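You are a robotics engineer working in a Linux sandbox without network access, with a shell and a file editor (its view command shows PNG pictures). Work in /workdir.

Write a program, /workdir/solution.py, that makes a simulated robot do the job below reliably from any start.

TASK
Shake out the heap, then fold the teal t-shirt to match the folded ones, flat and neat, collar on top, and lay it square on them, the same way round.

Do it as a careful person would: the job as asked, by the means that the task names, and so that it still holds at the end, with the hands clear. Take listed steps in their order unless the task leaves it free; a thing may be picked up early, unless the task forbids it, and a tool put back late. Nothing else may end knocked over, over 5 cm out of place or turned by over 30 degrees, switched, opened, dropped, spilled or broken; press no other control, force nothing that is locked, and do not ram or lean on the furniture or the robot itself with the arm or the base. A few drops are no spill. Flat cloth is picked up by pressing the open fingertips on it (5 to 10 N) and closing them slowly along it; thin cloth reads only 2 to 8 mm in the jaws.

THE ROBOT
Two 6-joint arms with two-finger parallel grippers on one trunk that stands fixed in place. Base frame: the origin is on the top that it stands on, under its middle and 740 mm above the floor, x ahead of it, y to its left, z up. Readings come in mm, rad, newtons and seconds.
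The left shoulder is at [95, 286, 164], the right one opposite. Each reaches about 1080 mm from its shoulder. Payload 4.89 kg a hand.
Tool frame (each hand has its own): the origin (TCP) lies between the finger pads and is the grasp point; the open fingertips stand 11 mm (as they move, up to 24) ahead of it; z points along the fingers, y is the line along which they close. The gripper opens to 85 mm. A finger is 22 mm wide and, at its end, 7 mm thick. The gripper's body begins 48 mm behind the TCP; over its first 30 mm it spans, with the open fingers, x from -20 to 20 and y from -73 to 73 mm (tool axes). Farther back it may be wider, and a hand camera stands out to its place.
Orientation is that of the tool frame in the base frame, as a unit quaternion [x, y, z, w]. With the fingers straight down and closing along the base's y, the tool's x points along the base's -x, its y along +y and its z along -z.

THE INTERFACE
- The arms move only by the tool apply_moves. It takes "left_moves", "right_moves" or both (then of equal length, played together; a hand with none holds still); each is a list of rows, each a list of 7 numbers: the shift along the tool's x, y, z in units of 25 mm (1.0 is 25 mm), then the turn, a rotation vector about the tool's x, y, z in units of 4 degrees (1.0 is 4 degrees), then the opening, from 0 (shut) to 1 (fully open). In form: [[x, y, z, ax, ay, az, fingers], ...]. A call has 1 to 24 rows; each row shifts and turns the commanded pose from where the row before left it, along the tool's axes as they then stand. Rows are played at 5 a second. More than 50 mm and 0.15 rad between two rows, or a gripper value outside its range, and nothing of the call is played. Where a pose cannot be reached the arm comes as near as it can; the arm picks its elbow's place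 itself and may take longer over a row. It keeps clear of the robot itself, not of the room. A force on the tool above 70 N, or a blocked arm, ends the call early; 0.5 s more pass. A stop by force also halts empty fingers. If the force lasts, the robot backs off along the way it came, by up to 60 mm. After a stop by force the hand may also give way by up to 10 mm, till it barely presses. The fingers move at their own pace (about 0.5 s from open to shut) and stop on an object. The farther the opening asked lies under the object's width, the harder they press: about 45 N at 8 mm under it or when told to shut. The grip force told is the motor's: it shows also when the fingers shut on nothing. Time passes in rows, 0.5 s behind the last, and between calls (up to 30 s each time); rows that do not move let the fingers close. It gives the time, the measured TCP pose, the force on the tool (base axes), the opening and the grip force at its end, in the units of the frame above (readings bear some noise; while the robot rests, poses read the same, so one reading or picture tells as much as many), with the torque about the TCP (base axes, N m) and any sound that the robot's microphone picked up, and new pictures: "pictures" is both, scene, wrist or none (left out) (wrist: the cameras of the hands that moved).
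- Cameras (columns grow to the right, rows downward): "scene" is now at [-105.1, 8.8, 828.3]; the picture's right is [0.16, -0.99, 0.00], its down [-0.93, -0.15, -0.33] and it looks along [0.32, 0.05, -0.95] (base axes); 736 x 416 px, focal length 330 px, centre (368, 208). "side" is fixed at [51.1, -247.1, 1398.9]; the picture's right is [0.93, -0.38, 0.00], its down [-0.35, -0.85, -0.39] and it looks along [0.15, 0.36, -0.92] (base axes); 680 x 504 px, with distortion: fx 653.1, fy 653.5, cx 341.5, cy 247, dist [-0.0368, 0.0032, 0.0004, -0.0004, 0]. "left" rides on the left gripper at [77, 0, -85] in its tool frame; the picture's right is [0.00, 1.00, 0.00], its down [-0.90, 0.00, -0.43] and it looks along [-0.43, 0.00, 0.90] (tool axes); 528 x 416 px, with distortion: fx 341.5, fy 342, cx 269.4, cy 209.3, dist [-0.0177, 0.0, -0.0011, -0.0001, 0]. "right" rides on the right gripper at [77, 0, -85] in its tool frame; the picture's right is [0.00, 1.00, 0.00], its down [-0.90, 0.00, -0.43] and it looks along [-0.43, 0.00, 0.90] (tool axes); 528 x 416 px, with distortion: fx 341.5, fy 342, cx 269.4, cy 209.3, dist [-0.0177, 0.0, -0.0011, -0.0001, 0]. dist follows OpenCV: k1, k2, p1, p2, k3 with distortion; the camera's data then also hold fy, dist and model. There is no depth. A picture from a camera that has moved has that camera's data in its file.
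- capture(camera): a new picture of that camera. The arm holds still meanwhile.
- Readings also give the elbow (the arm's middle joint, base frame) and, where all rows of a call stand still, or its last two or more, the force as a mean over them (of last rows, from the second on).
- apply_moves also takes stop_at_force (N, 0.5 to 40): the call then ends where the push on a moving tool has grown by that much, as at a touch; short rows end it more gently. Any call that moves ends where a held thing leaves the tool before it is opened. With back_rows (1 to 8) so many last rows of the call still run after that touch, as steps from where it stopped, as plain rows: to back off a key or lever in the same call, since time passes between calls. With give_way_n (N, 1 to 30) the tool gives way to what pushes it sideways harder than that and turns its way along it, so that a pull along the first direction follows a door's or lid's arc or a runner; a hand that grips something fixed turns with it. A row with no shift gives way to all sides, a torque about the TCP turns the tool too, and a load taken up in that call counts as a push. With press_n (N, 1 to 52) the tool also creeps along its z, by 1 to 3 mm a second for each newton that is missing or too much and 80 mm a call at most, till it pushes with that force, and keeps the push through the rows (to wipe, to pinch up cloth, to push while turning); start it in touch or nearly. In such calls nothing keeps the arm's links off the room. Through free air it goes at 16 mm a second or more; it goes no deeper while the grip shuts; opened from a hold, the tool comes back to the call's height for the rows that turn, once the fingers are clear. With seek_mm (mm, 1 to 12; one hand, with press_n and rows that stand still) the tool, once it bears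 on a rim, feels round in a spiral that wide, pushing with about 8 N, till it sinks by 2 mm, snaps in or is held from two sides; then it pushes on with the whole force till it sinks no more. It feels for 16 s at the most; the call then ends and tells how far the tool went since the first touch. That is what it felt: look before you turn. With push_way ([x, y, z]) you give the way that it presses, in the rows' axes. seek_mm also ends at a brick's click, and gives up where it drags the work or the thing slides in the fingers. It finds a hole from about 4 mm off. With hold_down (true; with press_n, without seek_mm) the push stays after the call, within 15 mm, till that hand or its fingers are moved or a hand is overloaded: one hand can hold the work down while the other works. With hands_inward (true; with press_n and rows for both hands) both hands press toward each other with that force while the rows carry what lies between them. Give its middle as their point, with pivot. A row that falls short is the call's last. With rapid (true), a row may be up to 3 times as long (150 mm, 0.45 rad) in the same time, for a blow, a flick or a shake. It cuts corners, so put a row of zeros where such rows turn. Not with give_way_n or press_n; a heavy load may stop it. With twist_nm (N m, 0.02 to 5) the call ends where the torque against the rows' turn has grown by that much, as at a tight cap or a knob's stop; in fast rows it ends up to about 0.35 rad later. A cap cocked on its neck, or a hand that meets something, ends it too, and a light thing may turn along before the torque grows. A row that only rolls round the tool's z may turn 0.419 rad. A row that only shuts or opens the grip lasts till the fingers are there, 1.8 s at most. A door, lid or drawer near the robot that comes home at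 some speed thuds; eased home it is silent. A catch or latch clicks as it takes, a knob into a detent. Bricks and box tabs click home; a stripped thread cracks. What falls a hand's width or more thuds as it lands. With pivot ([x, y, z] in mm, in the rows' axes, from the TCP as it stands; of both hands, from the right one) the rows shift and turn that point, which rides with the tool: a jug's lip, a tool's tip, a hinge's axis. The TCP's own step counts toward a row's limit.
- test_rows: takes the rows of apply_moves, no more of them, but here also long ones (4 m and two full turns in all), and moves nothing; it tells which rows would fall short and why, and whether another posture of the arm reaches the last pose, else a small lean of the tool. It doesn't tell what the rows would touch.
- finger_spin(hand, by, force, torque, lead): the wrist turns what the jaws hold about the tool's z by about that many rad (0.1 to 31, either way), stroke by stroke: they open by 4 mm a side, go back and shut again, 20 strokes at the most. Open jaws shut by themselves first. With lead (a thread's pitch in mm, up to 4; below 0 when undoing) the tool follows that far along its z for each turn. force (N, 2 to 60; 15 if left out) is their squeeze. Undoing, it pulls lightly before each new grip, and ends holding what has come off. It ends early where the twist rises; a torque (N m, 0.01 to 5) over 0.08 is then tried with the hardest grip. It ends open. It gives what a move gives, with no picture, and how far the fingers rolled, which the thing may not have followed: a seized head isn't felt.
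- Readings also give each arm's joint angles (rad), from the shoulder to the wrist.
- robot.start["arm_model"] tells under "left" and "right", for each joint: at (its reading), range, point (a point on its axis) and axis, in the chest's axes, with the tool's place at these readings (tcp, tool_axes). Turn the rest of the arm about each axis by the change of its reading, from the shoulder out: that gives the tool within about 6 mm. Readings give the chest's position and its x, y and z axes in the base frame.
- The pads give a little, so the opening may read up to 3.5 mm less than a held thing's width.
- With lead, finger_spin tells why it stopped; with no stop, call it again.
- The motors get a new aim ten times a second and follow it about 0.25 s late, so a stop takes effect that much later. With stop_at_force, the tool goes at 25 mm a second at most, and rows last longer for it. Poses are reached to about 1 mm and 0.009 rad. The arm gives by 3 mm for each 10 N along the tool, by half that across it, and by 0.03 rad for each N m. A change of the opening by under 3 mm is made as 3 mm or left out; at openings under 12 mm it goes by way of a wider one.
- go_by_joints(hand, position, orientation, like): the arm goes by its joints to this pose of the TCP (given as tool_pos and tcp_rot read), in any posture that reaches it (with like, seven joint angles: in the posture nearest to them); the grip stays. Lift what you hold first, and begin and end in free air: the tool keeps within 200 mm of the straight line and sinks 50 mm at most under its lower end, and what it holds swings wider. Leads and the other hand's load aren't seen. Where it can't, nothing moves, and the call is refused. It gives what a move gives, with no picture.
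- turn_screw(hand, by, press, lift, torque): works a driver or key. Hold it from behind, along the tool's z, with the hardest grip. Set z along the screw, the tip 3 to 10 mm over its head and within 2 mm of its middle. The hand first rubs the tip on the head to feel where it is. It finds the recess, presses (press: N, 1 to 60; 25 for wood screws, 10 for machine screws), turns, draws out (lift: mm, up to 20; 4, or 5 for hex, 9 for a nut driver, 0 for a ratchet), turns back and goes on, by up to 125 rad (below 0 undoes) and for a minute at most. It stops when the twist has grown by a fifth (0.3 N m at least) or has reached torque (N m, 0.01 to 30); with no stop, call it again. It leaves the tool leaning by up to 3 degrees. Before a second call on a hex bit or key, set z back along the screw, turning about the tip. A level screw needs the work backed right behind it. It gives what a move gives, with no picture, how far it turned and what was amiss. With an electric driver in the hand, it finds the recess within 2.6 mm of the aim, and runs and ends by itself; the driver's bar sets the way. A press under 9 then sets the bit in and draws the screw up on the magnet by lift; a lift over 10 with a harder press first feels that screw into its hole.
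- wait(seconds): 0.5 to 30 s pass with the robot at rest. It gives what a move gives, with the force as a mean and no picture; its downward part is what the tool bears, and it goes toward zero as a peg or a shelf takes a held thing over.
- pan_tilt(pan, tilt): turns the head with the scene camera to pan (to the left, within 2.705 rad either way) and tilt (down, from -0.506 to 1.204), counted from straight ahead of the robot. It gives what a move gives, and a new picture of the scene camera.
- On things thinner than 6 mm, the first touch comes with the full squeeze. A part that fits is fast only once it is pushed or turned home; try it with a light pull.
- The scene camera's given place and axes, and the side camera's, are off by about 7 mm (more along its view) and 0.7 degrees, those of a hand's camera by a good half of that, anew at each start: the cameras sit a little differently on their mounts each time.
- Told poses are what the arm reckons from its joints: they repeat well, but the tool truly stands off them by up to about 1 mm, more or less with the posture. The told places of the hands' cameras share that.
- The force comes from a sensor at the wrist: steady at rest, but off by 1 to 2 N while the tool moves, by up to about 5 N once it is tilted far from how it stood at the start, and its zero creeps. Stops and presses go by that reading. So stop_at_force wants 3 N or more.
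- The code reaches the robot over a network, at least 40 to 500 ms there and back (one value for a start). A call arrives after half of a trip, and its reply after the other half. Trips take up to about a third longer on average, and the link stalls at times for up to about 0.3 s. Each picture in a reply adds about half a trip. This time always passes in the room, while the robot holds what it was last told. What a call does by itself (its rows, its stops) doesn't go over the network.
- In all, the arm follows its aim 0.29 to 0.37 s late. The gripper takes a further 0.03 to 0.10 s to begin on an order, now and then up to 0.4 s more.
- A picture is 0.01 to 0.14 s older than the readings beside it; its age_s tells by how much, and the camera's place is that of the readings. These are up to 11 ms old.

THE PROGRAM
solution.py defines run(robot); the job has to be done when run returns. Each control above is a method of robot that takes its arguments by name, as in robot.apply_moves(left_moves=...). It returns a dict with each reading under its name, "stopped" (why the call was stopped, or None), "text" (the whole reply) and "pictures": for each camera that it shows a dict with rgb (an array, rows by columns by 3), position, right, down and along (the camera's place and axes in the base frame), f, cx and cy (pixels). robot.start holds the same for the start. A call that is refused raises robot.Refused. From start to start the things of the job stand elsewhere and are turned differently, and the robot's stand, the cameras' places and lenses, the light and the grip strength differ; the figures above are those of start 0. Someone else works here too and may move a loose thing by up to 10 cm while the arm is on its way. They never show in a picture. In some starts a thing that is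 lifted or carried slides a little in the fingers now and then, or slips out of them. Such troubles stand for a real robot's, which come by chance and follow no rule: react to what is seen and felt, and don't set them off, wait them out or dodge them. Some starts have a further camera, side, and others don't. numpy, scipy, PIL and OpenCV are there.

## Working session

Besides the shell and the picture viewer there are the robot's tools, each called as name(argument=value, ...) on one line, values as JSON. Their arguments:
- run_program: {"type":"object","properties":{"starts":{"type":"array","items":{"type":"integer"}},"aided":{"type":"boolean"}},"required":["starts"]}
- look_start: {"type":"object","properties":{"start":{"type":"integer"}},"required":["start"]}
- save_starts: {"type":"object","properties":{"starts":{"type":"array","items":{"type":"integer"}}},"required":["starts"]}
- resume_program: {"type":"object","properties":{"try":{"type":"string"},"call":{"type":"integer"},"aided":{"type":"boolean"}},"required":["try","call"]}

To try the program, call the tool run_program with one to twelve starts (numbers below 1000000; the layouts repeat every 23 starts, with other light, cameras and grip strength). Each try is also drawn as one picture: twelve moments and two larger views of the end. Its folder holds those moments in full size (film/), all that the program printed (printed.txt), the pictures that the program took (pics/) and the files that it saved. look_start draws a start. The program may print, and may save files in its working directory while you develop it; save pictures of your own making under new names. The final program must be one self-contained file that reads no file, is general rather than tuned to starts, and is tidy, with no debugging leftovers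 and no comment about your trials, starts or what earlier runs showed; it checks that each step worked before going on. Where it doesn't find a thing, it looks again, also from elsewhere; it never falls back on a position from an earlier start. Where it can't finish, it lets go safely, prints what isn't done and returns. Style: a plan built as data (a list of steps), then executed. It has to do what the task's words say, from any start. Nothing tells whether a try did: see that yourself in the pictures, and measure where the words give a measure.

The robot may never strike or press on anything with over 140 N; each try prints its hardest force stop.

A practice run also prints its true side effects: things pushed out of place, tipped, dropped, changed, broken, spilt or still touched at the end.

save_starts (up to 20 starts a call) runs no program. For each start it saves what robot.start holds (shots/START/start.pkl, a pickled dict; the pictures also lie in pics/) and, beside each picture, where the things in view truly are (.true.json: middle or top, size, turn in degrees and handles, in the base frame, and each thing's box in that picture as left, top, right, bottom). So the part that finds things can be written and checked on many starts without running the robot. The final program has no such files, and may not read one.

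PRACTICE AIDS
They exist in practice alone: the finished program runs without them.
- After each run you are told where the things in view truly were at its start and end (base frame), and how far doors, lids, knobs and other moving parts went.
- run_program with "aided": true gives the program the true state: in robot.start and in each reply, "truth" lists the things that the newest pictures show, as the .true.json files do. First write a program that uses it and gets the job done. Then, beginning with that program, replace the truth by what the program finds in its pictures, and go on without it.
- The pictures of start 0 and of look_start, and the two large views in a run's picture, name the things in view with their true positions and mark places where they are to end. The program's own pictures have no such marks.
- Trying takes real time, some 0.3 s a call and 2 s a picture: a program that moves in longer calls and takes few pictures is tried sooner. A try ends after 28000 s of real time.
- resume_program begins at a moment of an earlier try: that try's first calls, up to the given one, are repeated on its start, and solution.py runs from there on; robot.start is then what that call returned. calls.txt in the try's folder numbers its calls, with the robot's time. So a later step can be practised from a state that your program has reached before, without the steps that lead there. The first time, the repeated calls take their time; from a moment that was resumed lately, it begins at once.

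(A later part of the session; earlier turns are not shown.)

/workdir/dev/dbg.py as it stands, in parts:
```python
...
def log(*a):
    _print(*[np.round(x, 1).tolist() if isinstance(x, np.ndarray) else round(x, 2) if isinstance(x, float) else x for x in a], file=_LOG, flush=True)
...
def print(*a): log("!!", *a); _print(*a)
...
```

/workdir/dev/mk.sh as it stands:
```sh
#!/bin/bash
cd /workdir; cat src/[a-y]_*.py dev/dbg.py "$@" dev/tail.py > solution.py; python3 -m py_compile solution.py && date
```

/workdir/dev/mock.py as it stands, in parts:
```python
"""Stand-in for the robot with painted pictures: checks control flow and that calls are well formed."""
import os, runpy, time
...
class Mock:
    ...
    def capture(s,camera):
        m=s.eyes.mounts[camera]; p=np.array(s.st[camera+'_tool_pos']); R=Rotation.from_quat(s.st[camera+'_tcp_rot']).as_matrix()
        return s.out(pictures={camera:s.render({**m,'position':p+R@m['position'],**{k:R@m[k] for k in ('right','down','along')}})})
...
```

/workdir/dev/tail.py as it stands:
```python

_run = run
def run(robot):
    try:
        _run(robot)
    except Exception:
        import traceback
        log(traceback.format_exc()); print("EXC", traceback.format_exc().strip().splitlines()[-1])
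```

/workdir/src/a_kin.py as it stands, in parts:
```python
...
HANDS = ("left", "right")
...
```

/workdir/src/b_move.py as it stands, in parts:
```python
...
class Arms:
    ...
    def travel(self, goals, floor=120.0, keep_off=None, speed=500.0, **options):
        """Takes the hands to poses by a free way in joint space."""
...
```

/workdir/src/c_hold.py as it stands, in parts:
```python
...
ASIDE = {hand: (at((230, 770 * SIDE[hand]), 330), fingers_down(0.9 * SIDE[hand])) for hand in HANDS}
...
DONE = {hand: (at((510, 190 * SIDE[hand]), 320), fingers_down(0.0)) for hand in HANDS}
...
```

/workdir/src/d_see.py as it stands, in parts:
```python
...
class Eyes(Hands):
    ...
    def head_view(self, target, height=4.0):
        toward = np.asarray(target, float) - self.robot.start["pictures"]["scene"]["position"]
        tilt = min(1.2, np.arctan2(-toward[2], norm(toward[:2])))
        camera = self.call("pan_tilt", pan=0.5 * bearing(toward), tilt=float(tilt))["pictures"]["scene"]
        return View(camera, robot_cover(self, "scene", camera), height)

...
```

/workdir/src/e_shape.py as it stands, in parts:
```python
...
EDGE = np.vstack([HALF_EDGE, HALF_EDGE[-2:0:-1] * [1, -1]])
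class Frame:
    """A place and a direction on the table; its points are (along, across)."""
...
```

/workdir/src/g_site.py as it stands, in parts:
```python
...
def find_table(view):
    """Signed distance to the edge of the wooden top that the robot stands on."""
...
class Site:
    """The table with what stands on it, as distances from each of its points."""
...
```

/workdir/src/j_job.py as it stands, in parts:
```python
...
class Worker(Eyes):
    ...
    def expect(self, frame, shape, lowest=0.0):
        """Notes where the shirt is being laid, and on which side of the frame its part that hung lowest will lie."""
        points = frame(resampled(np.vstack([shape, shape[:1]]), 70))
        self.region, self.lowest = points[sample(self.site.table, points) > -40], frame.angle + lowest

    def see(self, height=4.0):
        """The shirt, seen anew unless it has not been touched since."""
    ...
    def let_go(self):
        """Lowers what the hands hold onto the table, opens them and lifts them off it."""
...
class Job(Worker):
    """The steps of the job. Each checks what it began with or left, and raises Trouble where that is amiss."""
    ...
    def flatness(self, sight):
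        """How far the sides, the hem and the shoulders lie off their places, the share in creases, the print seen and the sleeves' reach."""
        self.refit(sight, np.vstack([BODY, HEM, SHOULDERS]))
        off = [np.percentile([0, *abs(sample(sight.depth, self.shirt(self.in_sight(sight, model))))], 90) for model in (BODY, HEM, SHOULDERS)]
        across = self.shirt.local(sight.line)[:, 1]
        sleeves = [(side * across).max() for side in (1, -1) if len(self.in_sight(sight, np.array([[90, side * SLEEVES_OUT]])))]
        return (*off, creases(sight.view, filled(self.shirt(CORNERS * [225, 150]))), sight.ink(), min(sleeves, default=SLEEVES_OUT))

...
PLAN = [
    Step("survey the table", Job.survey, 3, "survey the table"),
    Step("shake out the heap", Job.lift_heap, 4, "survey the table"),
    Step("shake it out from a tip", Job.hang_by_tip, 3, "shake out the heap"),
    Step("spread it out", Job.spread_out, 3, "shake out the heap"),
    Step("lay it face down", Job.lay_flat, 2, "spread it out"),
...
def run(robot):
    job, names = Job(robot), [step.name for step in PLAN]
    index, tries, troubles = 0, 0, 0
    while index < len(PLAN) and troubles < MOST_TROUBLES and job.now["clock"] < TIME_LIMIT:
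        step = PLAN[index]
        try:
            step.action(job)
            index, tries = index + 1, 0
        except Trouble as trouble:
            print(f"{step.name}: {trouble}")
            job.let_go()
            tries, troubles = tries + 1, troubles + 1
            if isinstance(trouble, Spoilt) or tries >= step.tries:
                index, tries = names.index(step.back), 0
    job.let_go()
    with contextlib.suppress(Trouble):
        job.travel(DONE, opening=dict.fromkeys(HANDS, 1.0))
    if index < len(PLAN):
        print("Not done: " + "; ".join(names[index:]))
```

```bash
cd /workdir && cut -c1-190 /tmp/mock/m_start14/log.txt | head -150; grep -n -B6 -A6 '!!' /tmp/mock/m_start3/log.txt | cut -c1-220
```

```text
#1 t=2.3 real=0 cpu=1  travel<survey | l [230, 770, 308] F[0.0, 0.0, 0.0] w85.0 | r [230, -770, 308] F[0.0, 0.0, 0.0] w85.0
#2 t=3.7 real=0 cpu=1  head_view<survey
#3 t=5.8 real=0 cpu=1  travel<look<measure_pile<survey | l [330, 370, 435] F[0.0, 0.0, 0.0] w85.0 | r [500, -470, 278] F[0.0, 0.0, 0.0] w85.0
#4 t=5.8 real=0 cpu=1 left look<measure_pile<survey
     measure_pile ([311.0, 369.0], np.float64(336.2))
     choose_lane (array([360.,  10.]), -10)
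     choose_bed (array([372., -32.]), -5)
     choose_trail (array([312., -50.]), 115)
#5 t=7.9 real=18 cpu=18  travel<look<see<lift_heap | l [500, 470, 278] F[0.0, 0.0, 0.0] w85.0 | r [313, 8, 333] F[0.0, 0.0, 0.0] w85.0
#6 t=7.9 real=18 cpu=18 right look<see<lift_heap
#7 t=9.8 real=18 cpu=18  travel<approach<lift_heap | l [230, 770, 308] F[0.0, 0.0, 0.0] w85.0 | r [312, -70, 74] F[0.0, 0.0, 0.0] w42.0
#8 t=10.7 real=18 cpu=18  approach<lift_heap | r [312, -70, 34] F[0.0, 0.0, 0.0] w42.0
#9 t=11.6 real=18 cpu=18  grip<lift_heap | r [312, -70, 34] F[0.0, 0.0, 0.0] w4.5
#10 t=13.9 real=18 cpu=18  lay_line<lift_heap | r [424, -290, 590] F[0.0, 0.0, 0.0] w4.5
#11 t=17.0 real=18 cpu=18  shake<lay_line<lift_heap | r [424, -290, 590] F[0.0, 0.0, 0.0] w4.5
#12 t=20.3 real=18 cpu=18  put<lay_line<lift_heap | r [213, 163, 25] F[0.0, 0.0, 0.0] w4.5
#13 t=21.2 real=18 cpu=18  grip<put<lay_line<lift_heap | r [213, 163, 25] F[0.0, 0.0, 0.0] w34.0
#14 t=22.3 real=18 cpu=18  put<lay_line<lift_heap | r [202, 186, 90] F[0.0, 0.0, 0.0] w34.0
#15 t=24.4 real=18 cpu=19  travel<look<see<hang_by_tip | l [500, 470, 278] F[0.0, 0.0, 0.0] w85.0 | r [341, -71, 465] F[0.0, 0.0, 0.0] w85.0
#16 t=24.4 real=18 cpu=19 right look<see<hang_by_tip
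#17 t=26.3 real=18 cpu=19  travel<approach<pinch<hang_by_tip | l [230, 770, 308] F[0.0, 0.0, 0.0] w85.0 | r [400, -240, 46] F[0.0, 0.0, 0.0] w42.0
#18 t=27.2 real=18 cpu=19  approach<pinch<hang_by_tip | r [400, -240, 6] F[0.0, 0.0, 0.0] w42.0
#19 t=29.3 real=18 cpu=19  squeeze<pinch<hang_by_tip | r [400, -240, 6] F[0.0, 0.0, 0.0] w4.5
#20 t=31.6 real=18 cpu=19  lay_line<hang_by_tip | r [424, -290, 590] F[0.0, 0.0, 0.0] w4.5
#21 t=34.7 real=18 cpu=19  shake<lay_line<hang_by_tip | r [424, -290, 590] F[0.0, 0.0, 0.0] w4.5
#22 t=38.0 real=18 cpu=19  put<lay_line<hang_by_tip | r [213, 163, 25] F[0.0, 0.0, 0.0] w4.5
#23 t=38.9 real=18 cpu=19  grip<put<lay_line<hang_by_tip | r [213, 163, 25] F[0.0, 0.0, 0.0] w34.0
#24 t=40.0 real=18 cpu=19  put<lay_line<hang_by_tip | r [202, 186, 90] F[0.0, 0.0, 0.0] w34.0
#25 t=41.9 real=18 cpu=19  travel<look<see<spread_out | l [500, 470, 278] F[0.0, 0.0, 0.0] w85.0 | r [348, 7, 459] F[0.0, 0.0, 0.0] w85.0
#26 t=41.9 real=18 cpu=19 right look<see<spread_out
     find_neck [208.  74.] misfit 4.1 expected False area 34
     find_hem [ 281. -112.] misfit 16.6 half 170
     plan_lift ([[220.0, 139.0], [399.0, -238.0]], (None, True))
#27 t=44.0 real=19 cpu=20  travel<approach<pinch<take<spread_once<spread_out | l [220, 139, 46] F[0.0, 0.0, 0.0] w42.0 | r [399, -238, 46] F[0.0, 0.0, 0.0] w42.0
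#28 t=44.9 real=19 cpu=20  approach<pinch<take<spread_once<spread_out | l [220, 139, 6] F[0.0, 0.0, 0.0] w42.0 | r [399, -238, 6] F[0.0, 0.0, 0.0] w42.0
#29 t=47.0 real=19 cpu=20  squeeze<pinch<take<spread_once<spread_out | l [220, 139, 6] F[0.0, 0.0, 0.0] w4.5 | r [399, -238, 6] F[0.0, 0.0, 0.0] w4.5
#30 t=50.1 real=19 cpu=20  hang<spread_once<spread_out | l [523, 185, 520] F[0.0, 0.0, 0.0] w4.5 | r [453, -210, 520] F[0.0, 0.0, 0.0] w4.5
#31 t=52.4 real=19 cpu=20  hang<spread_once<spread_out | l [529, 222, 520] F[0.0, 0.0, 0.0] w4.5 | r [447, -248, 520] F[0.0, 0.0, 0.0] w4.5 STOP force
#32 t=55.5 real=19 cpu=20  shake<hang<spread_once<spread_out | l [528, 213, 520] F[0.0, 0.0, 0.0] w4.5 | r [448, -238, 520] F[0.0, 0.0, 0.0] w4.5
     hang 239
#33 t=57.6 real=19 cpu=20  lay<spread_once<spread_out | l [704, 184, 520] F[0.0, 0.0, 0.0] w4.5 | r [624, -271, 520] F[0.0, 0.0, 0.0] w4.5
#34 t=61.5 real=19 cpu=20  put<lay<spread_once<spread_out | l [203, 190, 20] F[0.0, 0.0, 0.0] w4.5 | r [150, -105, 20] F[0.0, 0.0, 0.0] w4.5
#35 t=62.4 real=19 cpu=20  grip<put<lay<spread_once<spread_out | l [203, 190, 20] F[0.0, 0.0, 0.0] w34.0 | r [150, -105, 20] F[0.0, 0.0, 0.0] w34.0
#36 t=63.5 real=19 cpu=20  put<lay<spread_once<spread_out | l [178, 194, 85] F[0.0, 0.0, 0.0] w34.0 | r [126, -101, 85] F[0.0, 0.0, 0.0] w34.0
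#37 t=65.6 real=19 cpu=20  travel<look<see<spread_out | l [500, 470, 278] F[0.0, 0.0, 0.0] w85.0 | r [377, -36, 516] F[0.0, 0.0, 0.0] w85.0
#38 t=65.6 real=19 cpu=20 right look<see<spread_out
     find_neck [540. -21.] misfit -0.2 expected [542. -27.] area 134
     find_neck [540. -21.] misfit -0.2 expected [542. -27.] area 134
     plan_lift ([[489.0, -151.0], [536.0, 117.0]], (['left'], True))
#39 t=68.3 real=20 cpu=21  travel<approach<pinch<take<lay_flat | l [489, -151, 46] F[0.0, 0.0, 0.0] w42.0 | r [230, -770, 308] F[0.0, 0.0, 0.0] w85.0
#40 t=69.2 real=21 cpu=21  approach<pinch<take<lay_flat | l [489, -151, 6] F[0.0, 0.0, 0.0] w42.0
#41 t=71.3 real=21 cpu=21  squeeze<pinch<take<lay_flat | l [489, -151, 6] F[0.0, 0.0, 0.0] w4.5
#42 t=74.8 real=21 cpu=21  take<lay_flat | l [368, 145, 130] F[0.0, 0.0, 0.0] w4.5
#43 t=78.1 real=21 cpu=21  travel<approach<pinch<take<lay_flat | r [536, 117, 46] F[0.0, 0.0, 0.0] w42.0
#44 t=79.0 real=21 cpu=21  approach<pinch<take<lay_flat | r [536, 117, 6] F[0.0, 0.0, 0.0] w42.0
#45 t=81.1 real=21 cpu=21  squeeze<pinch<take<lay_flat | r [536, 117, 6] F[0.0, 0.0, 0.0] w4.5
#46 t=85.6 real=21 cpu=21  hang<lay_flat | l [343, 99, 520] F[0.0, 0.0, 0.0] w4.5 | r [321, -156, 520] F[0.0, 0.0, 0.0] w4.5
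#47 t=87.9 real=21 cpu=21  hang<lay_flat | l [347, 138, 520] F[0.0, 0.0, 0.0] w4.5 | r [318, -195, 520] F[0.0, 0.0, 0.0] w4.5 STOP force
#48 t=91.0 real=21 cpu=21  shake<hang<lay_flat | l [346, 128, 520] F[0.0, 0.0, 0.0] w4.5 | r [318, -185, 520] F[0.0, 0.0, 0.0] w4.5
     hang 167
#49 t=93.5 real=21 cpu=21  lay<lay_flat | l [109, 153, 465] F[0.0, 0.0, 0.0] w4.5 | r [81, -168, 465] F[0.0, 0.0, 0.0] w4.5
#50 t=97.0 real=21 cpu=21  put<lay<lay_flat | l [552, 114, 14] F[0.0, 0.0, 0.0] w4.5 | r [524, -207, 14] F[0.0, 0.0, 0.0] w4.5
#51 t=97.9 real=21 cpu=21  grip<put<lay<lay_flat | l [552, 114, 14] F[0.0, 0.0, 0.0] w34.0 | r [524, -207, 14] F[0.0, 0.0, 0.0] w34.0
#52 t=99.0 real=21 cpu=21  put<lay<lay_flat | l [577, 112, 79] F[0.0, 0.0, 0.0] w34.0 | r [549, -209, 79] F[0.0, 0.0, 0.0] w34.0
#53 t=101.3 real=21 cpu=21  travel<look<see<check_flat | l [317, -54, 556] F[0.0, 0.0, 0.0] w85.0 | r [500, -470, 278] F[0.0, 0.0, 0.0] w85.0
#54 t=101.3 real=21 cpu=21 left look<see<check_flat
     flatness [2.055, 1.538, 1.93, 0.0, 0.0, 259.006]
#55 t=104.2 real=21 cpu=22  travel<approach<pinch<fold<fold_side | l [480, -292, 46] F[0.0, 0.0, 0.0] w42.0 | r [138, -185, 46] F[0.0, 0.0, 0.0] w42.0
#56 t=105.1 real=21 cpu=22  approach<pinch<fold<fold_side | l [480, -292, 6] F[0.0, 0.0, 0.0] w42.0 | r [138, -185, 6] F[0.0, 0.0, 0.0] w42.0
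#57 t=107.2 real=21 cpu=22  squeeze<pinch<fold<fold_side | l [482, -273, 6] F[0.0, 0.0, 0.0] w4.5 | r [139, -167, 6] F[0.0, 0.0, 0.0] w4.5
#58 t=110.3 real=21 cpu=22  put<fold<fold_side | l [495, -44, 16] F[0.0, 0.0, 0.0] w4.5 | r [142, -110, 16] F[0.0, 0.0, 0.0] w4.5
#59 t=111.2 real=21 cpu=22  grip<put<fold<fold_side | l [495, -44, 16] F[0.0, 0.0, 0.0] w34.0 | r [142, -110, 16] F[0.0, 0.0, 0.0] w34.0
#60 t=112.3 real=21 cpu=22  put<fold<fold_side | l [496, -19, 81] F[0.0, 0.0, 0.0] w34.0 | r [144, -85, 81] F[0.0, 0.0, 0.0] w34.0
#61 t=116.2 real=22 cpu=22  travel<look<see<fold_side | l [500, 470, 278] F[0.0, 0.0, 0.0] w85.0 | r [392, -137, 544] F[0.0, 0.0, 0.0] w85.0
#62 t=116.2 real=22 cpu=22 right look<see<fold_side
#63 t=119.9 real=22 cpu=23  travel<approach<pinch<fold<fold_side | l [508, 200, 46] F[0.0, 0.0, 0.0] w42.0 | r [159, 134, 46] F[0.0, 0.0, 0.0] w42.0
#64 t=120.8 real=22 cpu=23  approach<pinch<fold<fold_side | l [508, 200, 6] F[0.0, 0.0, 0.0] w42.0 | r [159, 134, 6] F[0.0, 0.0, 0.0] w42.0
#65 t=122.9 real=22 cpu=23  squeeze<pinch<fold<fold_side | l [506, 182, 6] F[0.0, 0.0, 0.0] w4.5 | r [158, 116, 6] F[0.0, 0.0, 0.0] w4.5
#66 t=126.0 real=22 cpu=23  put<fold<fold_side | l [493, -45, 16] F[0.0, 0.0, 0.0] w4.5 | r [155, 61, 16] F[0.0, 0.0, 0.0] w4.5
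#67 t=126.9 real=22 cpu=23  grip<put<fold<fold_side | l [493, -45, 16] F[0.0, 0.0, 0.0] w34.0 | r [155, 61, 16] F[0.0, 0.0, 0.0] w34.0
#68 t=128.0 real=22 cpu=23  put<fold<fold_side | l [492, -70, 81] F[0.0, 0.0, 0.0] w34.0 | r [153, 36, 81] F[0.0, 0.0, 0.0] w34.0
#69 t=131.1 real=22 cpu=23  travel<look<see<fold_side | l [331, 8, 496] F[0.0, 0.0, 0.0] w85.0 | r [500, -470, 278] F[0.0, 0.0, 0.0] w85.0
#70 t=131.1 real=22 cpu=23 left look<see<fold_side
     fit_box [368. -37.] -3 size [460. 212.] out 9 in -9
#71 t=133.2 real=23 cpu=24  travel<approach<pinch<fold<fold_half | l [151, 57, 46] F[0.0, 0.0, 0.0] w42.0 | r [143, -106, 46] F[0.0, 0.0, 0.0] w42.0
#72 t=134.1 real=23 cpu=24  approach<pinch<fold<fold_half | l [151, 57, 6] F[0.0, 0.0, 0.0] w42.0 | r [143, -106, 6] F[0.0, 0.0, 0.0] w42.0
#73 t=136.2 real=23 cpu=24  squeeze<pinch<fold<fold_half | l [170, 56, 6] F[0.0, 0.0, 0.0] w4.5 | r [161, -107, 6] F[0.0, 0.0, 0.0] w4.5
#74 t=140.5 real=23 cpu=24  put<fold<fold_half | l [582, 32, 26] F[0.0, 0.0, 0.0] w4.5 | r [573, -131, 26] F[0.0, 0.0, 0.0] w4.5
#75 t=141.4 real=23 cpu=24  grip<put<fold<fold_half | l [582, 32, 26] F[0.0, 0.0, 0.0] w34.0 | r [573, -131, 26] F[0.0, 0.0, 0.0] w34.0
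#76 t=142.5 real=23 cpu=24  put<fold<fold_half | l [607, 31, 91] F[0.0, 0.0, 0.0] w34.0 | r [598, -132, 91] F[0.0, 0.0, 0.0] w34.0
#77 t=144.8 real=23 cpu=24  travel<look<measure_pile<stack | l [261, 312, 440] F[0.0, 0.0, 0.0] w85.0 | r [500, -470, 278] F[0.0, 0.0, 0.0] w85.0
#78 t=144.8 real=23 cpu=24 left look<measure_pile<stack
     measure_pile ([311.0, 369.0], np.float64(336.1))
#79 t=147.1 real=24 cpu=24  travel<look<see<stack | l [500, 470, 278] F[0.0, 0.0, 0.0] w85.0 | r [502, -14, 397] F[0.0, 0.0, 0.0] w85.0
#80 t=147.1 real=24 cpu=24 right look<see<stack
     fit_box [493. -44.] -3 size [227. 208.] out 2 in -2
#81 t=149.6 real=25 cpu=25  travel<approach<pinch<stack | l [394, 41, 56] F[0.0, 0.0, 0.0] w42.0 | r [385, -119, 56] F[0.0, 0.0, 0.0] w42.0
#82 t=150.5 real=25 cpu=25  approach<pinch<stack | l [394, 41, 16] F[0.0, 0.0, 0.0] w42.0 | r [385, -119, 16] F[0.0, 0.0, 0.0] w42.0
#83 t=152.6 real=25 cpu=25  squeeze<pinch<stack | l [411, 40, 21] F[0.0, 0.0, 0.0] w4.5 | r [403, -120, 21] F[0.0, 0.0, 0.0] w4.5
#84 t=158.1 real=25 cpu=25  stack | l [244, 464, 335] F[0.0, 0.0, 0.0] w4.5 | r [183, 317, 334] F[0.0, 0.0, 0.0] w4.5
#85 t=159.4 real=25 cpu=25  stack | l [226, 494, 335] F[0.0, 0.0, 0.0] w4.5 | r [161, 348, 335] F[0.0, 0.0, 0.0] w4.5
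#86 t=163.3 real=25 cpu=25  put<stack | l [440, 399, 68] F[0.0, 0.0, 0.0] w4.5 | r [376, 253, 68] F[0.0, 0.0, 0.0] w4.5
#87 t=164.2 real=25 cpu=25  grip<put<stack | l [440, 399, 68] F[0.0, 0.0, 0.0] w34.0 | r [376, 253, 68] F[0.0, 0.0, 0.0] w34.0
#88 t=165.3 real=25 cpu=25  put<stack | l [463, 389, 133] F[0.0, 0.0, 0.0] w34.0 | r [398, 243, 133] F[0.0, 0.0, 0.0] w34.0
#89 t=167.8 real=25 cpu=25  travel<look<neatness<check_stack | l [315, 324, 517] F[0.0, 0.0, 0.0] w85.0 | r [500, -470, 278] F[0.0, 0.0, 0.0] w85.0
#90 t=167.8 real=25 cpu=25 left look<neatness<check_stack
     fit_box [311. 368.] 336 size [234. 209.] out 1 in -2
     neatness [-98.11, -0.58, -0.0, -1.77, 0.77]
#91 t=169.5 real=25 cpu=26  travel | l [510, 190, 298] F[0.0, 0.0, 0.0] w85.0 | r [510, -190, 298] F[0.0, 0.0, 0.0] w85.0
64-#52 t=102.7 real=22 cpu=23  put<lay<lay_flat | l [508, 55, 14] F[0.0, 0.0, 0.0] w4.5 | r [279, -174, 14] F[0.0, 0.0, 0.0] w4.5
65-#53 t=103.6 real=22 cpu=23  grip<put<lay<lay_flat | l [508, 55, 14] F[0.0, 0.0, 0.0] w34.0 | r [279, -174, 14] F[0.0, 0.0, 0.0] w34.0
66-#54 t=104.7 real=22 cpu=23  put<lay<lay_flat | l [526, 37, 79] F[0.0, 0.0, 0.0] w34.0 | r [297, -192, 79] F[0.0, 0.0, 0.0] w34.0
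67-#55 t=106.8 real=22 cpu=23  travel<look<see<check_flat | l [314, 66, 544] F[0.0, 0.0, 0.0] w85.0 | r [500, -470, 278] F[0.0, 0.0, 0.0] w85.0
68-#56 t=106.8 real=22 cpu=23 left look<see<check_flat
69-     flatness [1.336, 1.375, 1.726, 0.0, 0.0, 258.618]
70:!! fold the right side in: no free way for the arms
71-#57 t=109.9 real=23 cpu=24  travel<look<see<fold_side | l [500, 470, 278] F[0.0, 0.0, 0.0] w85.0 | r [265, 69, 554] F[0.0, 0.0, 0.0] w85.0
72-#58 t=109.9 real=23 cpu=24 right look<see<fold_side
73-#59 t=114.6 real=24 cpu=25  travel<approach<pinch<fold<fold_side | l [8, 89, 46] F[0.0, 0.0, 0.0] w42.0 | r [199, -209, 46] F[0.0, 0.0, 0.0] w42.0
74-#60 t=115.5 real=24 cpu=25  approach<pinch<fold<fold_side | l [8, 89, 6] F[0.0, 0.0, 0.0] w42.0 | r [199, -209, 6] F[0.0, 0.0, 0.0] w42.0
75-#61 t=117.6 real=24 cpu=25  squeeze<pinch<fold<fold_side | l [26, 89, 6] F[0.0, 0.0, 0.0] w4.5 | r [215, -201, 6] F[0.0, 0.0, 0.0] w4.5
76-#62 t=120.7 real=24 cpu=25  put<fold<fold_side | l [73, 138, 16] F[0.0, 0.0, 0.0] w4.5 | r [373, -34, 17] F[0.0, 0.0, 0.0] w4.5
```

```bash
cd /workdir && grep -n -E 'choose_|measure_pile \(|flatness|hang |!!|fit_box' runs/017_start106/log.txt | head -40; sed -n '52,60p;78,90p' runs/017_start106/calls.txt | cut -c1-150; ls runs/017_start106 | head -40
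```

```text
7:     measure_pile ([312.0, 372.0], np.float64(335.9))
8:     choose_lane (array([360.,  10.]), -10)
9:     choose_bed (array([372., -26.]), -5)
21:     hang 118
30:!! lay it face down: the shoulders do not show
39:     hang 154
51:!! lay it face down: the shoulders do not show
60:     hang 150
76:     hang 172
84:     flatness [3.939, 4.398, 12.645, 0.027, 0.0]
103:     fit_box [383. -39.] -4 size [461. 209.] out 9 in -14
113:     measure_pile ([310.0, 369.0], np.float64(335.7))
117:     fit_box [490. -51.] -3 size [225. 212.] out 9 in -8
52 158.1 s apply_moves
53 159.6 s apply_moves
54 161.2 s apply_moves
55 163.8 s apply_moves
56 164.2 s capture
57 168.2 s apply_moves
58 169.4 s apply_moves
59 171.5 s apply_moves
60 175.7 s apply_moves
78 219.4 s apply_moves
79 222.3 s apply_moves
80 222.7 s capture
81 226.3 s apply_moves
82 226.7 s capture
83 231.4 s apply_moves
84 233.6 s apply_moves
85 237.4 s apply_moves
86 243.3 s apply_moves
87 245.1 s apply_moves
88 249.4 s apply_moves
89 250.8 s apply_moves
90 252.4 s apply_moves
calls.txt
film
film.png
log.txt
p002_scene.pkl
p004_left.pkl
p006_right.pkl
p018_left.pkl
p030_left.pkl
p032_right.pkl
p044_right.pkl
p056_right.pkl
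p064_right.pkl
p072_left.pkl
p080_left.pkl
p082_right.pkl
p092_left.pkl
pics
printed.txt
solution.py
```

```bash
cd /workdir && cat > dev/res.py <<'E'

def _resume(robot, step, pile, lane, bed, trail, lays=1, **more):
    pictures = dict(robot.start.get("pictures") or {})
    for c in ("left", "right", "scene"):
        if c not in pictures: pictures[c] = robot.capture(camera=c)["pictures"][c]
    robot.start["pictures"] = pictures
    F = lambda t: Frame(t[:2], np.radians(t[2]))
    job = Job(robot)
    job.travel(ASIDE, opening=dict.fromkeys(HANDS, 1.0))
    job.site = Site(find_table(job.head_view((300, 0, 0), 0.0)), F(pile)); job.keep_off = job.site.pile_rods
    job.lane, job.bed, job.trail = F(lane), F(bed), F(trail)
    job.shirt, job.lays = job.bed, lays
    job.expect(job.bed, EDGE * 1.06, np.pi)
    job.__dict__.update(more)
    return job
def _go_on(job, step, last=None, troubles=3):
    names = [s.name for s in PLAN]; index, tries = names.index(step), 0
    while index < (names.index(last) + 1 if last else len(PLAN)) and troubles > 0:
        step = PLAN[index]
        try:
            step.action(job); index, tries = index + 1, 0
        except Trouble as trouble:
            print(f"{step.name}: {trouble}"); job.let_go(); tries, troubles = tries + 1, troubles - 1
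            if isinstance(trouble, Spoilt) or tries >= step.tries:
                if step.back == "shake out the heap": break
                index, tries = names.index(step.back), 0
S14 = dict(pile=(310, 369, 335.7), lane=(360, 10, -10), bed=(372, -26, -5), trail=(312, -50, 115))
E
cat > dev/r1.py <<'E'
def run(robot):
    job = _resume(robot, None, **S14)
    job.check_flat = None
    log(job.flatness(job.see()))
    _go_on(job, "lay it face down")
    job.travel(DONE, opening=dict.fromkeys(HANDS, 1.0))
E
dev/mk.sh dev/res.py dev/r1.py
```

```text
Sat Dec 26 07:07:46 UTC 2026
```

resume_program(try="017_start106", call=56, aided=true)

```text
start 106: the program ran to its end; ended at 389 s after 81 calls; force stops 0; side effects: none; picture: runs/018_start106/film.png
truly, at the start (base frame, mm): teal t-shirt middle [288.0, -47.0, 30.0], its own corners (two of the hem, then the upper outer ends) [[209.0, -37.0, 2.0], [281.0, -77.0, 5.0], [287.0, -134.0, 1.0], [222.0, 34.0, 1.0]], the middle of its top edge [390.0, -59.0, 9.0], 18% lying open; folded teal t-shirt middle [311.0, 369.0, 40.0], turned 66.0 degrees; folded teal t-shirt middle [301.0, 365.0, 19.0], turned 64.0 degrees; shirt display board middle [305.0, 369.0, 5.0], turned 65.0 degrees
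truly, at the end (base frame, mm): teal t-shirt middle [316.0, 373.0, 64.0], its own corners (two of the hem, then the upper outer ends) [[223.0, 322.0, 56.0], [281.0, 497.0, 29.0], [300.0, 412.0, 73.0], [297.0, 373.0, 69.0]], the middle of its top edge [193.0, 414.0, 44.0], 32% lying open; folded teal t-shirt middle [311.0, 369.0, 40.0], turned 66.0 degrees; folded teal t-shirt middle [301.0, 365.0, 19.0], turned 64.0 degrees; shirt display board middle [305.0, 369.0, 5.0], turned 65.0 degrees
lay it face down: the shoulders cannot be taken
check that it lies flat: a sleeve is rolled in
```

```bash
cd /workdir; cut -c1-210 runs/018_start106/log.txt | grep -v truth; ROW=1 HALF=300 python3 dev/v2.py 9 0.7 'see<|check_stack' 018_start106
```

```text
#1 t=168.5 real=702 cpu=1  travel<_resume | l [230, 769, 305] F[0.6, 0.4, 0.1] w85.1 | r [228, -769, 306] F[-0.1, -0.1, 0.8] w84.8
#2 t=169.8 real=704 cpu=1  head_view<_resume
#3 t=174.3 real=709 cpu=1  travel<look<see | l [500, 470, 277] F[-0.2, 0.6, 0.3] w85.1 | r [298, -12, 475] F[1.1, -0.2, 0.3] w84.8
#4 t=174.3 real=710 cpu=1 right look<see
     flatness [4.411, 3.154, 6.209, 0.028, 0.0, 235.49]
(np.float64(4.411055088043213), np.float64(3.154359579086304), np.float64(6.209284353256225), 0.028434664570979495, 0.0, np.float64(235.49012200552673))
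     find_neck [609. -50.] misfit 1.3 expected False area 165
!! lay it face down: the shoulders cannot be taken
     find_neck [609. -50.] misfit 1.3 expected False area 165
     find_hem [157. -24.] misfit -0.6 half 170
     plan_lift ([[177.0, 132.0], [151.0, -185.0]], (None, True))
#5 t=179.4 real=713 cpu=2  travel<approach<pinch<take<spread_once<spread_out<_go_on | l [177, 131, 47] F[0.2, -0.1, 0.2] w42.4 | r [151, -184, 47] F[0.6, 0.0, 0.5] w41.6
#6 t=180.9 real=717 cpu=2  approach<pinch<take<spread_once<spread_out<_go_on | l [177, 132, 5] F[0.2, 0.5, 0.5] w42.4 | r [151, -186, 6] F[-0.2, -0.2, 0.8] w41.6
#7 t=189.3 real=768 cpu=2  squeeze<pinch<take<spread_once<spread_out<_go_on | l [178, 131, 4] F[1.6, 0.9, 7.0] w6.7 | r [152, -186, 5] F[0.8, 0.7, 6.3] w4.0
#8 t=192.3 real=792 cpu=2  hang<spread_once<spread_out<_go_on | l [515, 135, 516] F[0.1, -0.4, -0.5] w3.2 | r [465, -161, 515] F[-0.4, 0.4, 0.8] w3.5
#9 t=194.6 real=804 cpu=2  hang<spread_once<spread_out<_go_on | l [519, 157, 517] F[-0.2, -2.0, -0.6] w3.2 | r [460, -183, 516] F[0.6, 2.6, 0.4] w3.5 STOP stopped in row 3 (right hand): the force on the tool ch
#10 t=198.2 real=826 cpu=2  shake<hang<spread_once<spread_out<_go_on | l [518, 147, 516] F[0.6, 0.4, -0.6] w3.2 | r [462, -174, 516] F[0.8, 0.4, 0.7] w3.5
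     hang 173
#11 t=200.5 real=838 cpu=2  lay<spread_once<spread_out<_go_on | l [625, 131, 520] F[0.0, 0.1, -0.6] w3.2 | r [568, -193, 520] F[0.3, 0.5, 0.4] w3.5
#12 t=205.5 real=870 cpu=2  put<lay<spread_once<spread_out<_go_on | l [136, 214, 23] F[0.2, 0.0, 0.5] w3.2 | r [81, -108, 19] F[-0.2, 0.3, 1.6] w3.5
#13 t=207.0 real=880 cpu=2  grip<put<lay<spread_once<spread_out<_go_on | l [136, 214, 23] F[0.4, 0.7, 0.9] w34.4 | r [81, -108, 19] F[-0.3, 0.0, 1.6] w34.4
#14 t=208.5 real=888 cpu=2  put<lay<spread_once<spread_out<_go_on | l [113, 221, 85] F[0.1, 0.3, 0.4] w34.4 | r [56, -104, 86] F[-1.5, -0.2, 1.2] w34.4
#15 t=212.4 real=892 cpu=2  travel<look<see<spread_out<_go_on | l [500, 470, 278] F[-0.1, 0.6, 0.1] w85.1 | r [388, 2, 493] F[-1.0, 0.0, 0.4] w84.8
#16 t=212.4 real=894 cpu=2 right look<see<spread_out<_go_on
#17 t=215.2 real=897 cpu=2  travel<look<see<spread_out<_go_on | l [500, 470, 278] F[-0.1, 0.5, -0.1] w85.1 | r [133, -13, 271] F[-0.8, 0.2, 0.5] w84.8
#18 t=215.2 real=898 cpu=2 right look<see<spread_out<_go_on
     find_neck [538.  -2.] misfit 0.2 expected [535. -20.] area 166
     find_neck [538.  -2.] misfit 0.2 expected [535. -20.] area 166
     plan_lift ([[526.0, 136.0], [482.0, -131.0]], (None, True))
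#19 t=218.7 real=902 cpu=3  travel<approach<pinch<take<lay_flat<_go_on | l [527, 135, 48] F[-0.2, 0.5, 0.1] w41.9 | r [482, -131, 47] F[0.0, 0.2, 1.2] w41.9
#20 t=219.9 real=905 cpu=3  approach<pinch<take<lay_flat<_go_on | l [526, 136, 6] F[0.1, 0.3, 0.8] w41.9 | r [482, -131, 6] F[0.2, -0.4, 1.3] w41.9
#21 t=228.4 real=967 cpu=3  squeeze<pinch<take<lay_flat<_go_on | l [526, 135, 4] F[-1.4, 0.7, 7.1] w4.0 | r [482, -131, 4] F[0.2, 2.1, 7.5] w4.8
#22 t=231.0 real=986 cpu=3  hang<lay_flat<_go_on | l [341, 106, 516] F[-0.1, 0.2, -1.1] w3.5 | r [321, -150, 517] F[0.4, 0.3, 0.1] w4.5
#23 t=233.2 real=997 cpu=3  hang<lay_flat<_go_on | l [344, 125, 517] F[0.2, -1.7, -1.0] w3.5 | r [320, -168, 518] F[-0.2, 2.0, 0.7] w4.0 STOP stopped in row 3 (right hand): the force on the tool changed by as m
#24 t=236.7 real=1019 cpu=3  shake<hang<lay_flat<_go_on | l [343, 114, 517] F[0.9, 0.1, -1.0] w3.5 | r [321, -158, 518] F[0.8, 0.6, 0.8] w4.0
     hang 147
#25 t=239.4 real=1034 cpu=3  lay<lay_flat<_go_on | l [116, 139, 465] F[0.6, -0.1, -0.9] w3.5 | r [91, -143, 465] F[0.5, 0.9, 0.6] w4.0
#26 t=243.2 real=1056 cpu=3  put<lay<lay_flat<_go_on | l [558, 98, 14] F[0.4, -0.9, 1.0] w3.5 | r [534, -180, 13] F[-1.6, 0.9, 1.6] w4.0
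#27 t=244.7 real=1063 cpu=3  grip<put<lay<lay_flat<_go_on | l [558, 98, 13] F[1.0, -0.5, 1.0] w33.6 | r [534, -179, 13] F[-1.6, 0.3, 1.6] w33.9
#28 t=246.1 real=1065 cpu=3  put<lay<lay_flat<_go_on | l [584, 97, 79] F[0.5, -1.3, 0.2] w33.6 | r [560, -184, 80] F[-1.3, 0.2, 0.8] w33.9
#29 t=248.6 real=1067 cpu=3  travel<look<see<check_flat<_go_on | l [501, 470, 278] F[0.1, 0.2, 0.1] w85.1 | r [367, -22, 505] F[0.3, -0.3, -0.3] w85.1
#30 t=248.6 real=1068 cpu=3 right look<see<check_flat<_go_on
     flatness [5.276, 1.83, 5.19, 0.004, 0.0, 215.221]
     find_neck [586. -42.] misfit 1.3 expected False area 167
!! check that it lies flat: a sleeve is rolled in
     find_neck [586. -42.] misfit 1.3 expected False area 167
     find_neck [586. -42.] misfit 1.3 expected False area 167
     plan_lift ([[548.0, 136.0], [522.0, -214.0]], (None, True))
#31 t=252.2 real=1071 cpu=4  travel<approach<pinch<take<lay_flat<_go_on | l [548, 135, 45] F[0.1, 0.6, -0.1] w42.4 | r [520, -214, 45] F[-0.3, 0.4, 0.6] w42.4
#32 t=253.6 real=1073 cpu=4  approach<pinch<take<lay_flat<_go_on | l [548, 136, 7] F[0.0, 0.7, 0.4] w42.4 | r [522, -215, 6] F[-0.2, 0.3, 0.8] w42.4
#33 t=261.8 real=1116 cpu=4  squeeze<pinch<take<lay_flat<_go_on | l [548, 136, 5] F[-1.2, -0.4, 5.6] w4.8 | r [523, -214, 4] F[0.6, 2.1, 7.5] w5.1
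#34 t=264.6 real=1137 cpu=4  hang<lay_flat<_go_on | l [345, 144, 516] F[0.1, -0.2, -0.5] w4.5 | r [318, -189, 518] F[0.5, 0.4, 0.6] w3.5
#35 t=266.9 real=1150 cpu=4  hang<lay_flat<_go_on | l [347, 162, 518] F[0.6, -1.4, -0.5] w4.5 | r [315, -207, 519] F[0.5, 2.5, 0.6] w3.5 STOP stopped in row 3 (left hand): the force on the tool changed by as mu
#36 t=270.4 real=1171 cpu=4  shake<hang<lay_flat<_go_on | l [346, 153, 518] F[0.9, -0.4, 0.0] w4.5 | r [318, -197, 518] F[0.8, 0.6, 0.8] w3.5
     hang 185
#37 t=273.3 real=1187 cpu=4  lay<lay_flat<_go_on | l [103, 176, 465] F[0.5, -0.2, -0.6] w4.5 | r [71, -180, 465] F[0.8, 0.6, 0.7] w3.5
#38 t=277.2 real=1213 cpu=4  put<lay<lay_flat<_go_on | l [547, 141, 15] F[-0.1, -1.6, 0.6] w4.5 | r [514, -219, 14] F[-1.7, 1.2, 1.5] w3.2
#39 t=278.7 real=1223 cpu=4  grip<put<lay<lay_flat<_go_on | l [546, 141, 15] F[0.4, -0.4, 0.6] w34.4 | r [513, -220, 14] F[-1.2, 0.3, 1.4] w34.4
#40 t=280.2 real=1232 cpu=4  put<lay<lay_flat<_go_on | l [571, 137, 79] F[1.0, -0.4, 0.5] w34.4 | r [540, -220, 80] F[-1.7, 0.3, 1.0] w34.4
#41 t=283.6 real=1239 cpu=4  travel<look<see<check_flat<_go_on | l [500, 471, 276] F[0.8, 0.1, 0.4] w85.1 | r [346, -85, 484] F[0.3, 0.5, 1.4] w85.1
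#42 t=283.6 real=1240 cpu=4 right look<see<check_flat<_go_on
     flatness [4.69, 2.581, 7.263, 0.037, 0.0, 238.547]
#43 t=288.8 real=1245 cpu=5  travel<approach<pinch<fold<fold_side<_go_on | l [150, -174, 50] F[-0.2, -0.4, 0.6] w41.6 | r [491, -251, 46] F[0.3, -0.1, 1.1] w41.6
#44 t=290.0 real=1248 cpu=5  approach<pinch<fold<fold_side<_go_on | l [147, -170, 5] F[0.3, 0.0, 1.0] w41.6 | r [491, -252, 6] F[-0.1, 0.4, 1.2] w41.9
#45 t=297.2 real=1299 cpu=5  squeeze<pinch<fold<fold_side<_go_on | l [149, -154, 6] F[0.2, -1.1, 7.3] w4.8 | r [492, -235, 4] F[-0.5, -0.7, 6.9] w4.5
#46 t=300.3 real=1320 cpu=5  put<fold<fold_side<_go_on | l [153, -86, 14] F[0.6, -0.7, 0.0] w4.0 | r [504, -53, 14] F[-0.6, -0.6, -0.1] w4.5
#47 t=301.7 real=1329 cpu=5  grip<put<fold<fold_side<_go_on | l [153, -86, 14] F[1.3, -0.9, 1.5] w34.4 | r [504, -53, 15] F[-0.1, -0.8, 2.1] w34.7
#48 t=303.1 real=1336 cpu=5  put<fold<fold_side<_go_on | l [155, -62, 80] F[1.1, -0.5, -1.1] w33.9 | r [507, -30, 81] F[-0.9, -0.4, -0.5] w34.4
#49 t=306.9 real=1342 cpu=5  travel<look<see<fold_side<_go_on | l [497, 471, 279] F[0.3, 0.6, 0.5] w85.1 | r [437, 8, 556] F[0.2, 0.2, 1.3] w84.8
#50 t=306.9 real=1343 cpu=5 right look<see<fold_side<_go_on
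#51 t=312.1 real=1348 cpu=6  travel<approach<pinch<fold<fold_side<_go_on | l [531, 187, 46] F[0.3, 0.6, 0.5] w42.4 | r [175, 153, 46] F[-0.3, 0.0, 0.9] w41.6
#52 t=313.5 real=1350 cpu=6  approach<pinch<fold<fold_side<_go_on | l [530, 186, 6] F[0.2, 0.3, 0.4] w42.4 | r [174, 152, 6] F[0.0, 0.1, 1.2] w41.6
#53 t=320.8 real=1402 cpu=6  squeeze<pinch<fold<fold_side<_go_on | l [529, 168, 5] F[1.1, 1.4, 7.5] w4.8 | r [173, 134, 4] F[-1.1, 0.0, 5.6] w4.0
#54 t=323.8 real=1423 cpu=6  put<fold<fold_side<_go_on | l [518, 4, 13] F[0.5, 1.2, 1.9] w4.5 | r [170, 77, 14] F[0.1, 0.2, 2.7] w3.5
#55 t=325.2 real=1431 cpu=6  grip<put<fold<fold_side<_go_on | l [518, 3, 14] F[1.3, 1.4, 4.1] w34.7 | r [170, 77, 14] F[-0.3, -0.2, 4.8] w33.9
#56 t=326.7 real=1438 cpu=6  put<fold<fold_side<_go_on | l [519, -20, 80] F[0.5, 1.5, 1.1] w34.4 | r [168, 53, 80] F[0.3, 0.4, 1.4] w33.6
#57 t=330.4 real=1444 cpu=6  travel<look<see<fold_side<_go_on | l [348, 24, 519] F[0.2, 0.9, 0.7] w85.1 | r [502, -467, 281] F[0.0, 0.0, 0.5] w84.8
#58 t=330.4 real=1446 cpu=6 left look<see<fold_side<_go_on
     fit_box [375. -20.] -4 size [459. 218.] out 10 in -15
#59 t=335.2 real=1450 cpu=7  travel<approach<pinch<fold<fold_half<_go_on | l [159, 78, 47] F[0.1, -0.2, 0.5] w41.9 | r [149, -89, 46] F[0.0, 0.0, 1.0] w41.6
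#60 t=336.5 real=1453 cpu=7  approach<pinch<fold<fold_half<_go_on | l [160, 80, 6] F[0.0, 0.4, 2.0] w41.9 | r [148, -90, 7] F[-0.1, 0.6, 2.6] w41.6
#61 t=339.5 real=1472 cpu=7  squeeze<pinch<fold<fold_half<_go_on | l [179, 78, 7] F[-1.8, 0.9, 6.4] w4.0 | r [166, -91, 7] F[-1.4, 0.1, 7.9] w4.5
#62 t=344.3 real=1505 cpu=7  put<fold<fold_half<_go_on | l [593, 53, 22] F[0.5, -1.0, 1.2] w3.5 | r [580, -121, 23] F[-2.0, 0.0, 2.4] w4.5
#63 t=345.7 real=1513 cpu=7  grip<put<fold<fold_half<_go_on | l [593, 53, 22] F[0.8, -1.0, 1.3] w33.6 | r [580, -121, 23] F[-1.8, -0.1, 2.1] w34.4
#64 t=347.2 real=1521 cpu=7  put<fold<fold_half<_go_on | l [618, 49, 91] F[0.8, -1.1, 0.3] w33.6 | r [607, -121, 91] F[-2.1, 0.1, 1.9] w34.4
#65 t=349.8 real=1523 cpu=7  travel<look<measure_pile<stack<_go_on | l [329, 360, 426] F[1.2, -0.5, 0.6] w85.1 | r [501, -471, 278] F[0.5, 0.5, 0.6] w85.1
#66 t=349.8 real=1524 cpu=7 left look<measure_pile<stack<_go_on
     measure_pile ([310.0, 371.0], np.float64(335.5))
#67 t=353.2 real=1527 cpu=7  travel<look<see<stack<_go_on | l [499, 470, 278] F[0.1, 0.0, 0.0] w85.1 | r [504, -27, 325] F[-0.9, -0.2, 0.6] w85.1
#68 t=353.2 real=1528 cpu=7 right look<see<stack<_go_on
     fit_box [494. -25.] -3 size [224. 216.] out 10 in -8
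#69 t=357.7 real=1533 cpu=9  travel<approach<pinch<stack<_go_on | l [397, 61, 56] F[0.3, 1.1, 0.4] w41.9 | r [387, -98, 56] F[1.0, 0.4, 0.7] w41.6
#70 t=359.0 real=1536 cpu=9  approach<pinch<stack<_go_on | l [397, 61, 16] F[0.0, 1.1, 0.1] w41.9 | r [387, -99, 16] F[0.6, 0.4, 1.0] w41.9
#71 t=366.2 real=1604 cpu=9  squeeze<pinch<stack<_go_on | l [417, 60, 11] F[-2.1, 1.0, 7.2] w8.0 | r [408, -99, 11] F[-1.1, -0.2, 6.2] w7.7
#72 t=372.2 real=1654 cpu=9  stack<_go_on | l [246, 467, 331] F[0.7, -1.2, 0.3] w6.7 | r [184, 319, 333] F[-0.8, 0.3, 2.1] w6.1
#73 t=374.0 real=1666 cpu=9  stack<_go_on | l [229, 496, 335] F[0.8, -1.6, 1.2] w6.7 | r [162, 350, 335] F[-0.5, 0.3, 1.8] w6.1
#74 t=379.2 real=1709 cpu=9  put<stack<_go_on | l [437, 400, 68] F[0.3, -0.7, 2.2] w6.7 | r [372, 254, 69] F[-2.4, 0.4, 1.9] w6.1
#75 t=380.7 real=1720 cpu=9  grip<put<stack<_go_on | l [437, 400, 68] F[1.0, -0.4, 1.6] w33.9 | r [372, 254, 69] F[-2.1, -0.1, 2.0] w33.9
#76 t=382.1 real=1732 cpu=9  put<stack<_go_on | l [461, 390, 134] F[0.7, -0.8, 1.3] w33.9 | r [394, 244, 133] F[-1.4, 0.1, 1.3] w33.9
#77 t=385.2 real=1735 cpu=9  travel<look<neatness<check_stack<_go_on | l [298, 279, 606] F[0.6, 0.2, 1.2] w85.1 | r [498, -470, 276] F[-0.3, 0.3, 0.7] w85.1
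#78 t=385.2 real=1736 cpu=9 left look<neatness<check_stack<_go_on
     fit_box [310. 369.] 335 size [237. 222.] out 13 in -13
     neatness [-121.66, -11.63, 0.06, 6.13, 12.82]
#79 t=389.1 real=1739 cpu=9  travel | l [511, 189, 298] F[0.5, 0.5, 0.6] w85.1 | r [510, -191, 297] F[-0.1, -0.2, 0.9] w85.1
```

View /workdir/dev/a.png

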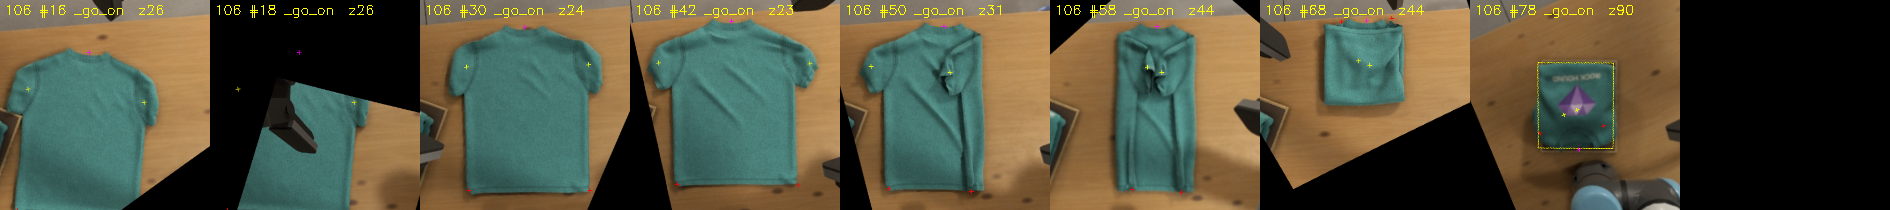

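```bash
cd /workdir && ls runs/018_start106/film | tail -4; ROW=1 HALF=250 python3 dev/v2.py 5 1.5 'see<(fold|stack)|check_stack' 018_start106; cp dev/a.png dev/b.png
```

```text
08_212s.png
09_262s.png
10_330s.png
11_389s.png
```

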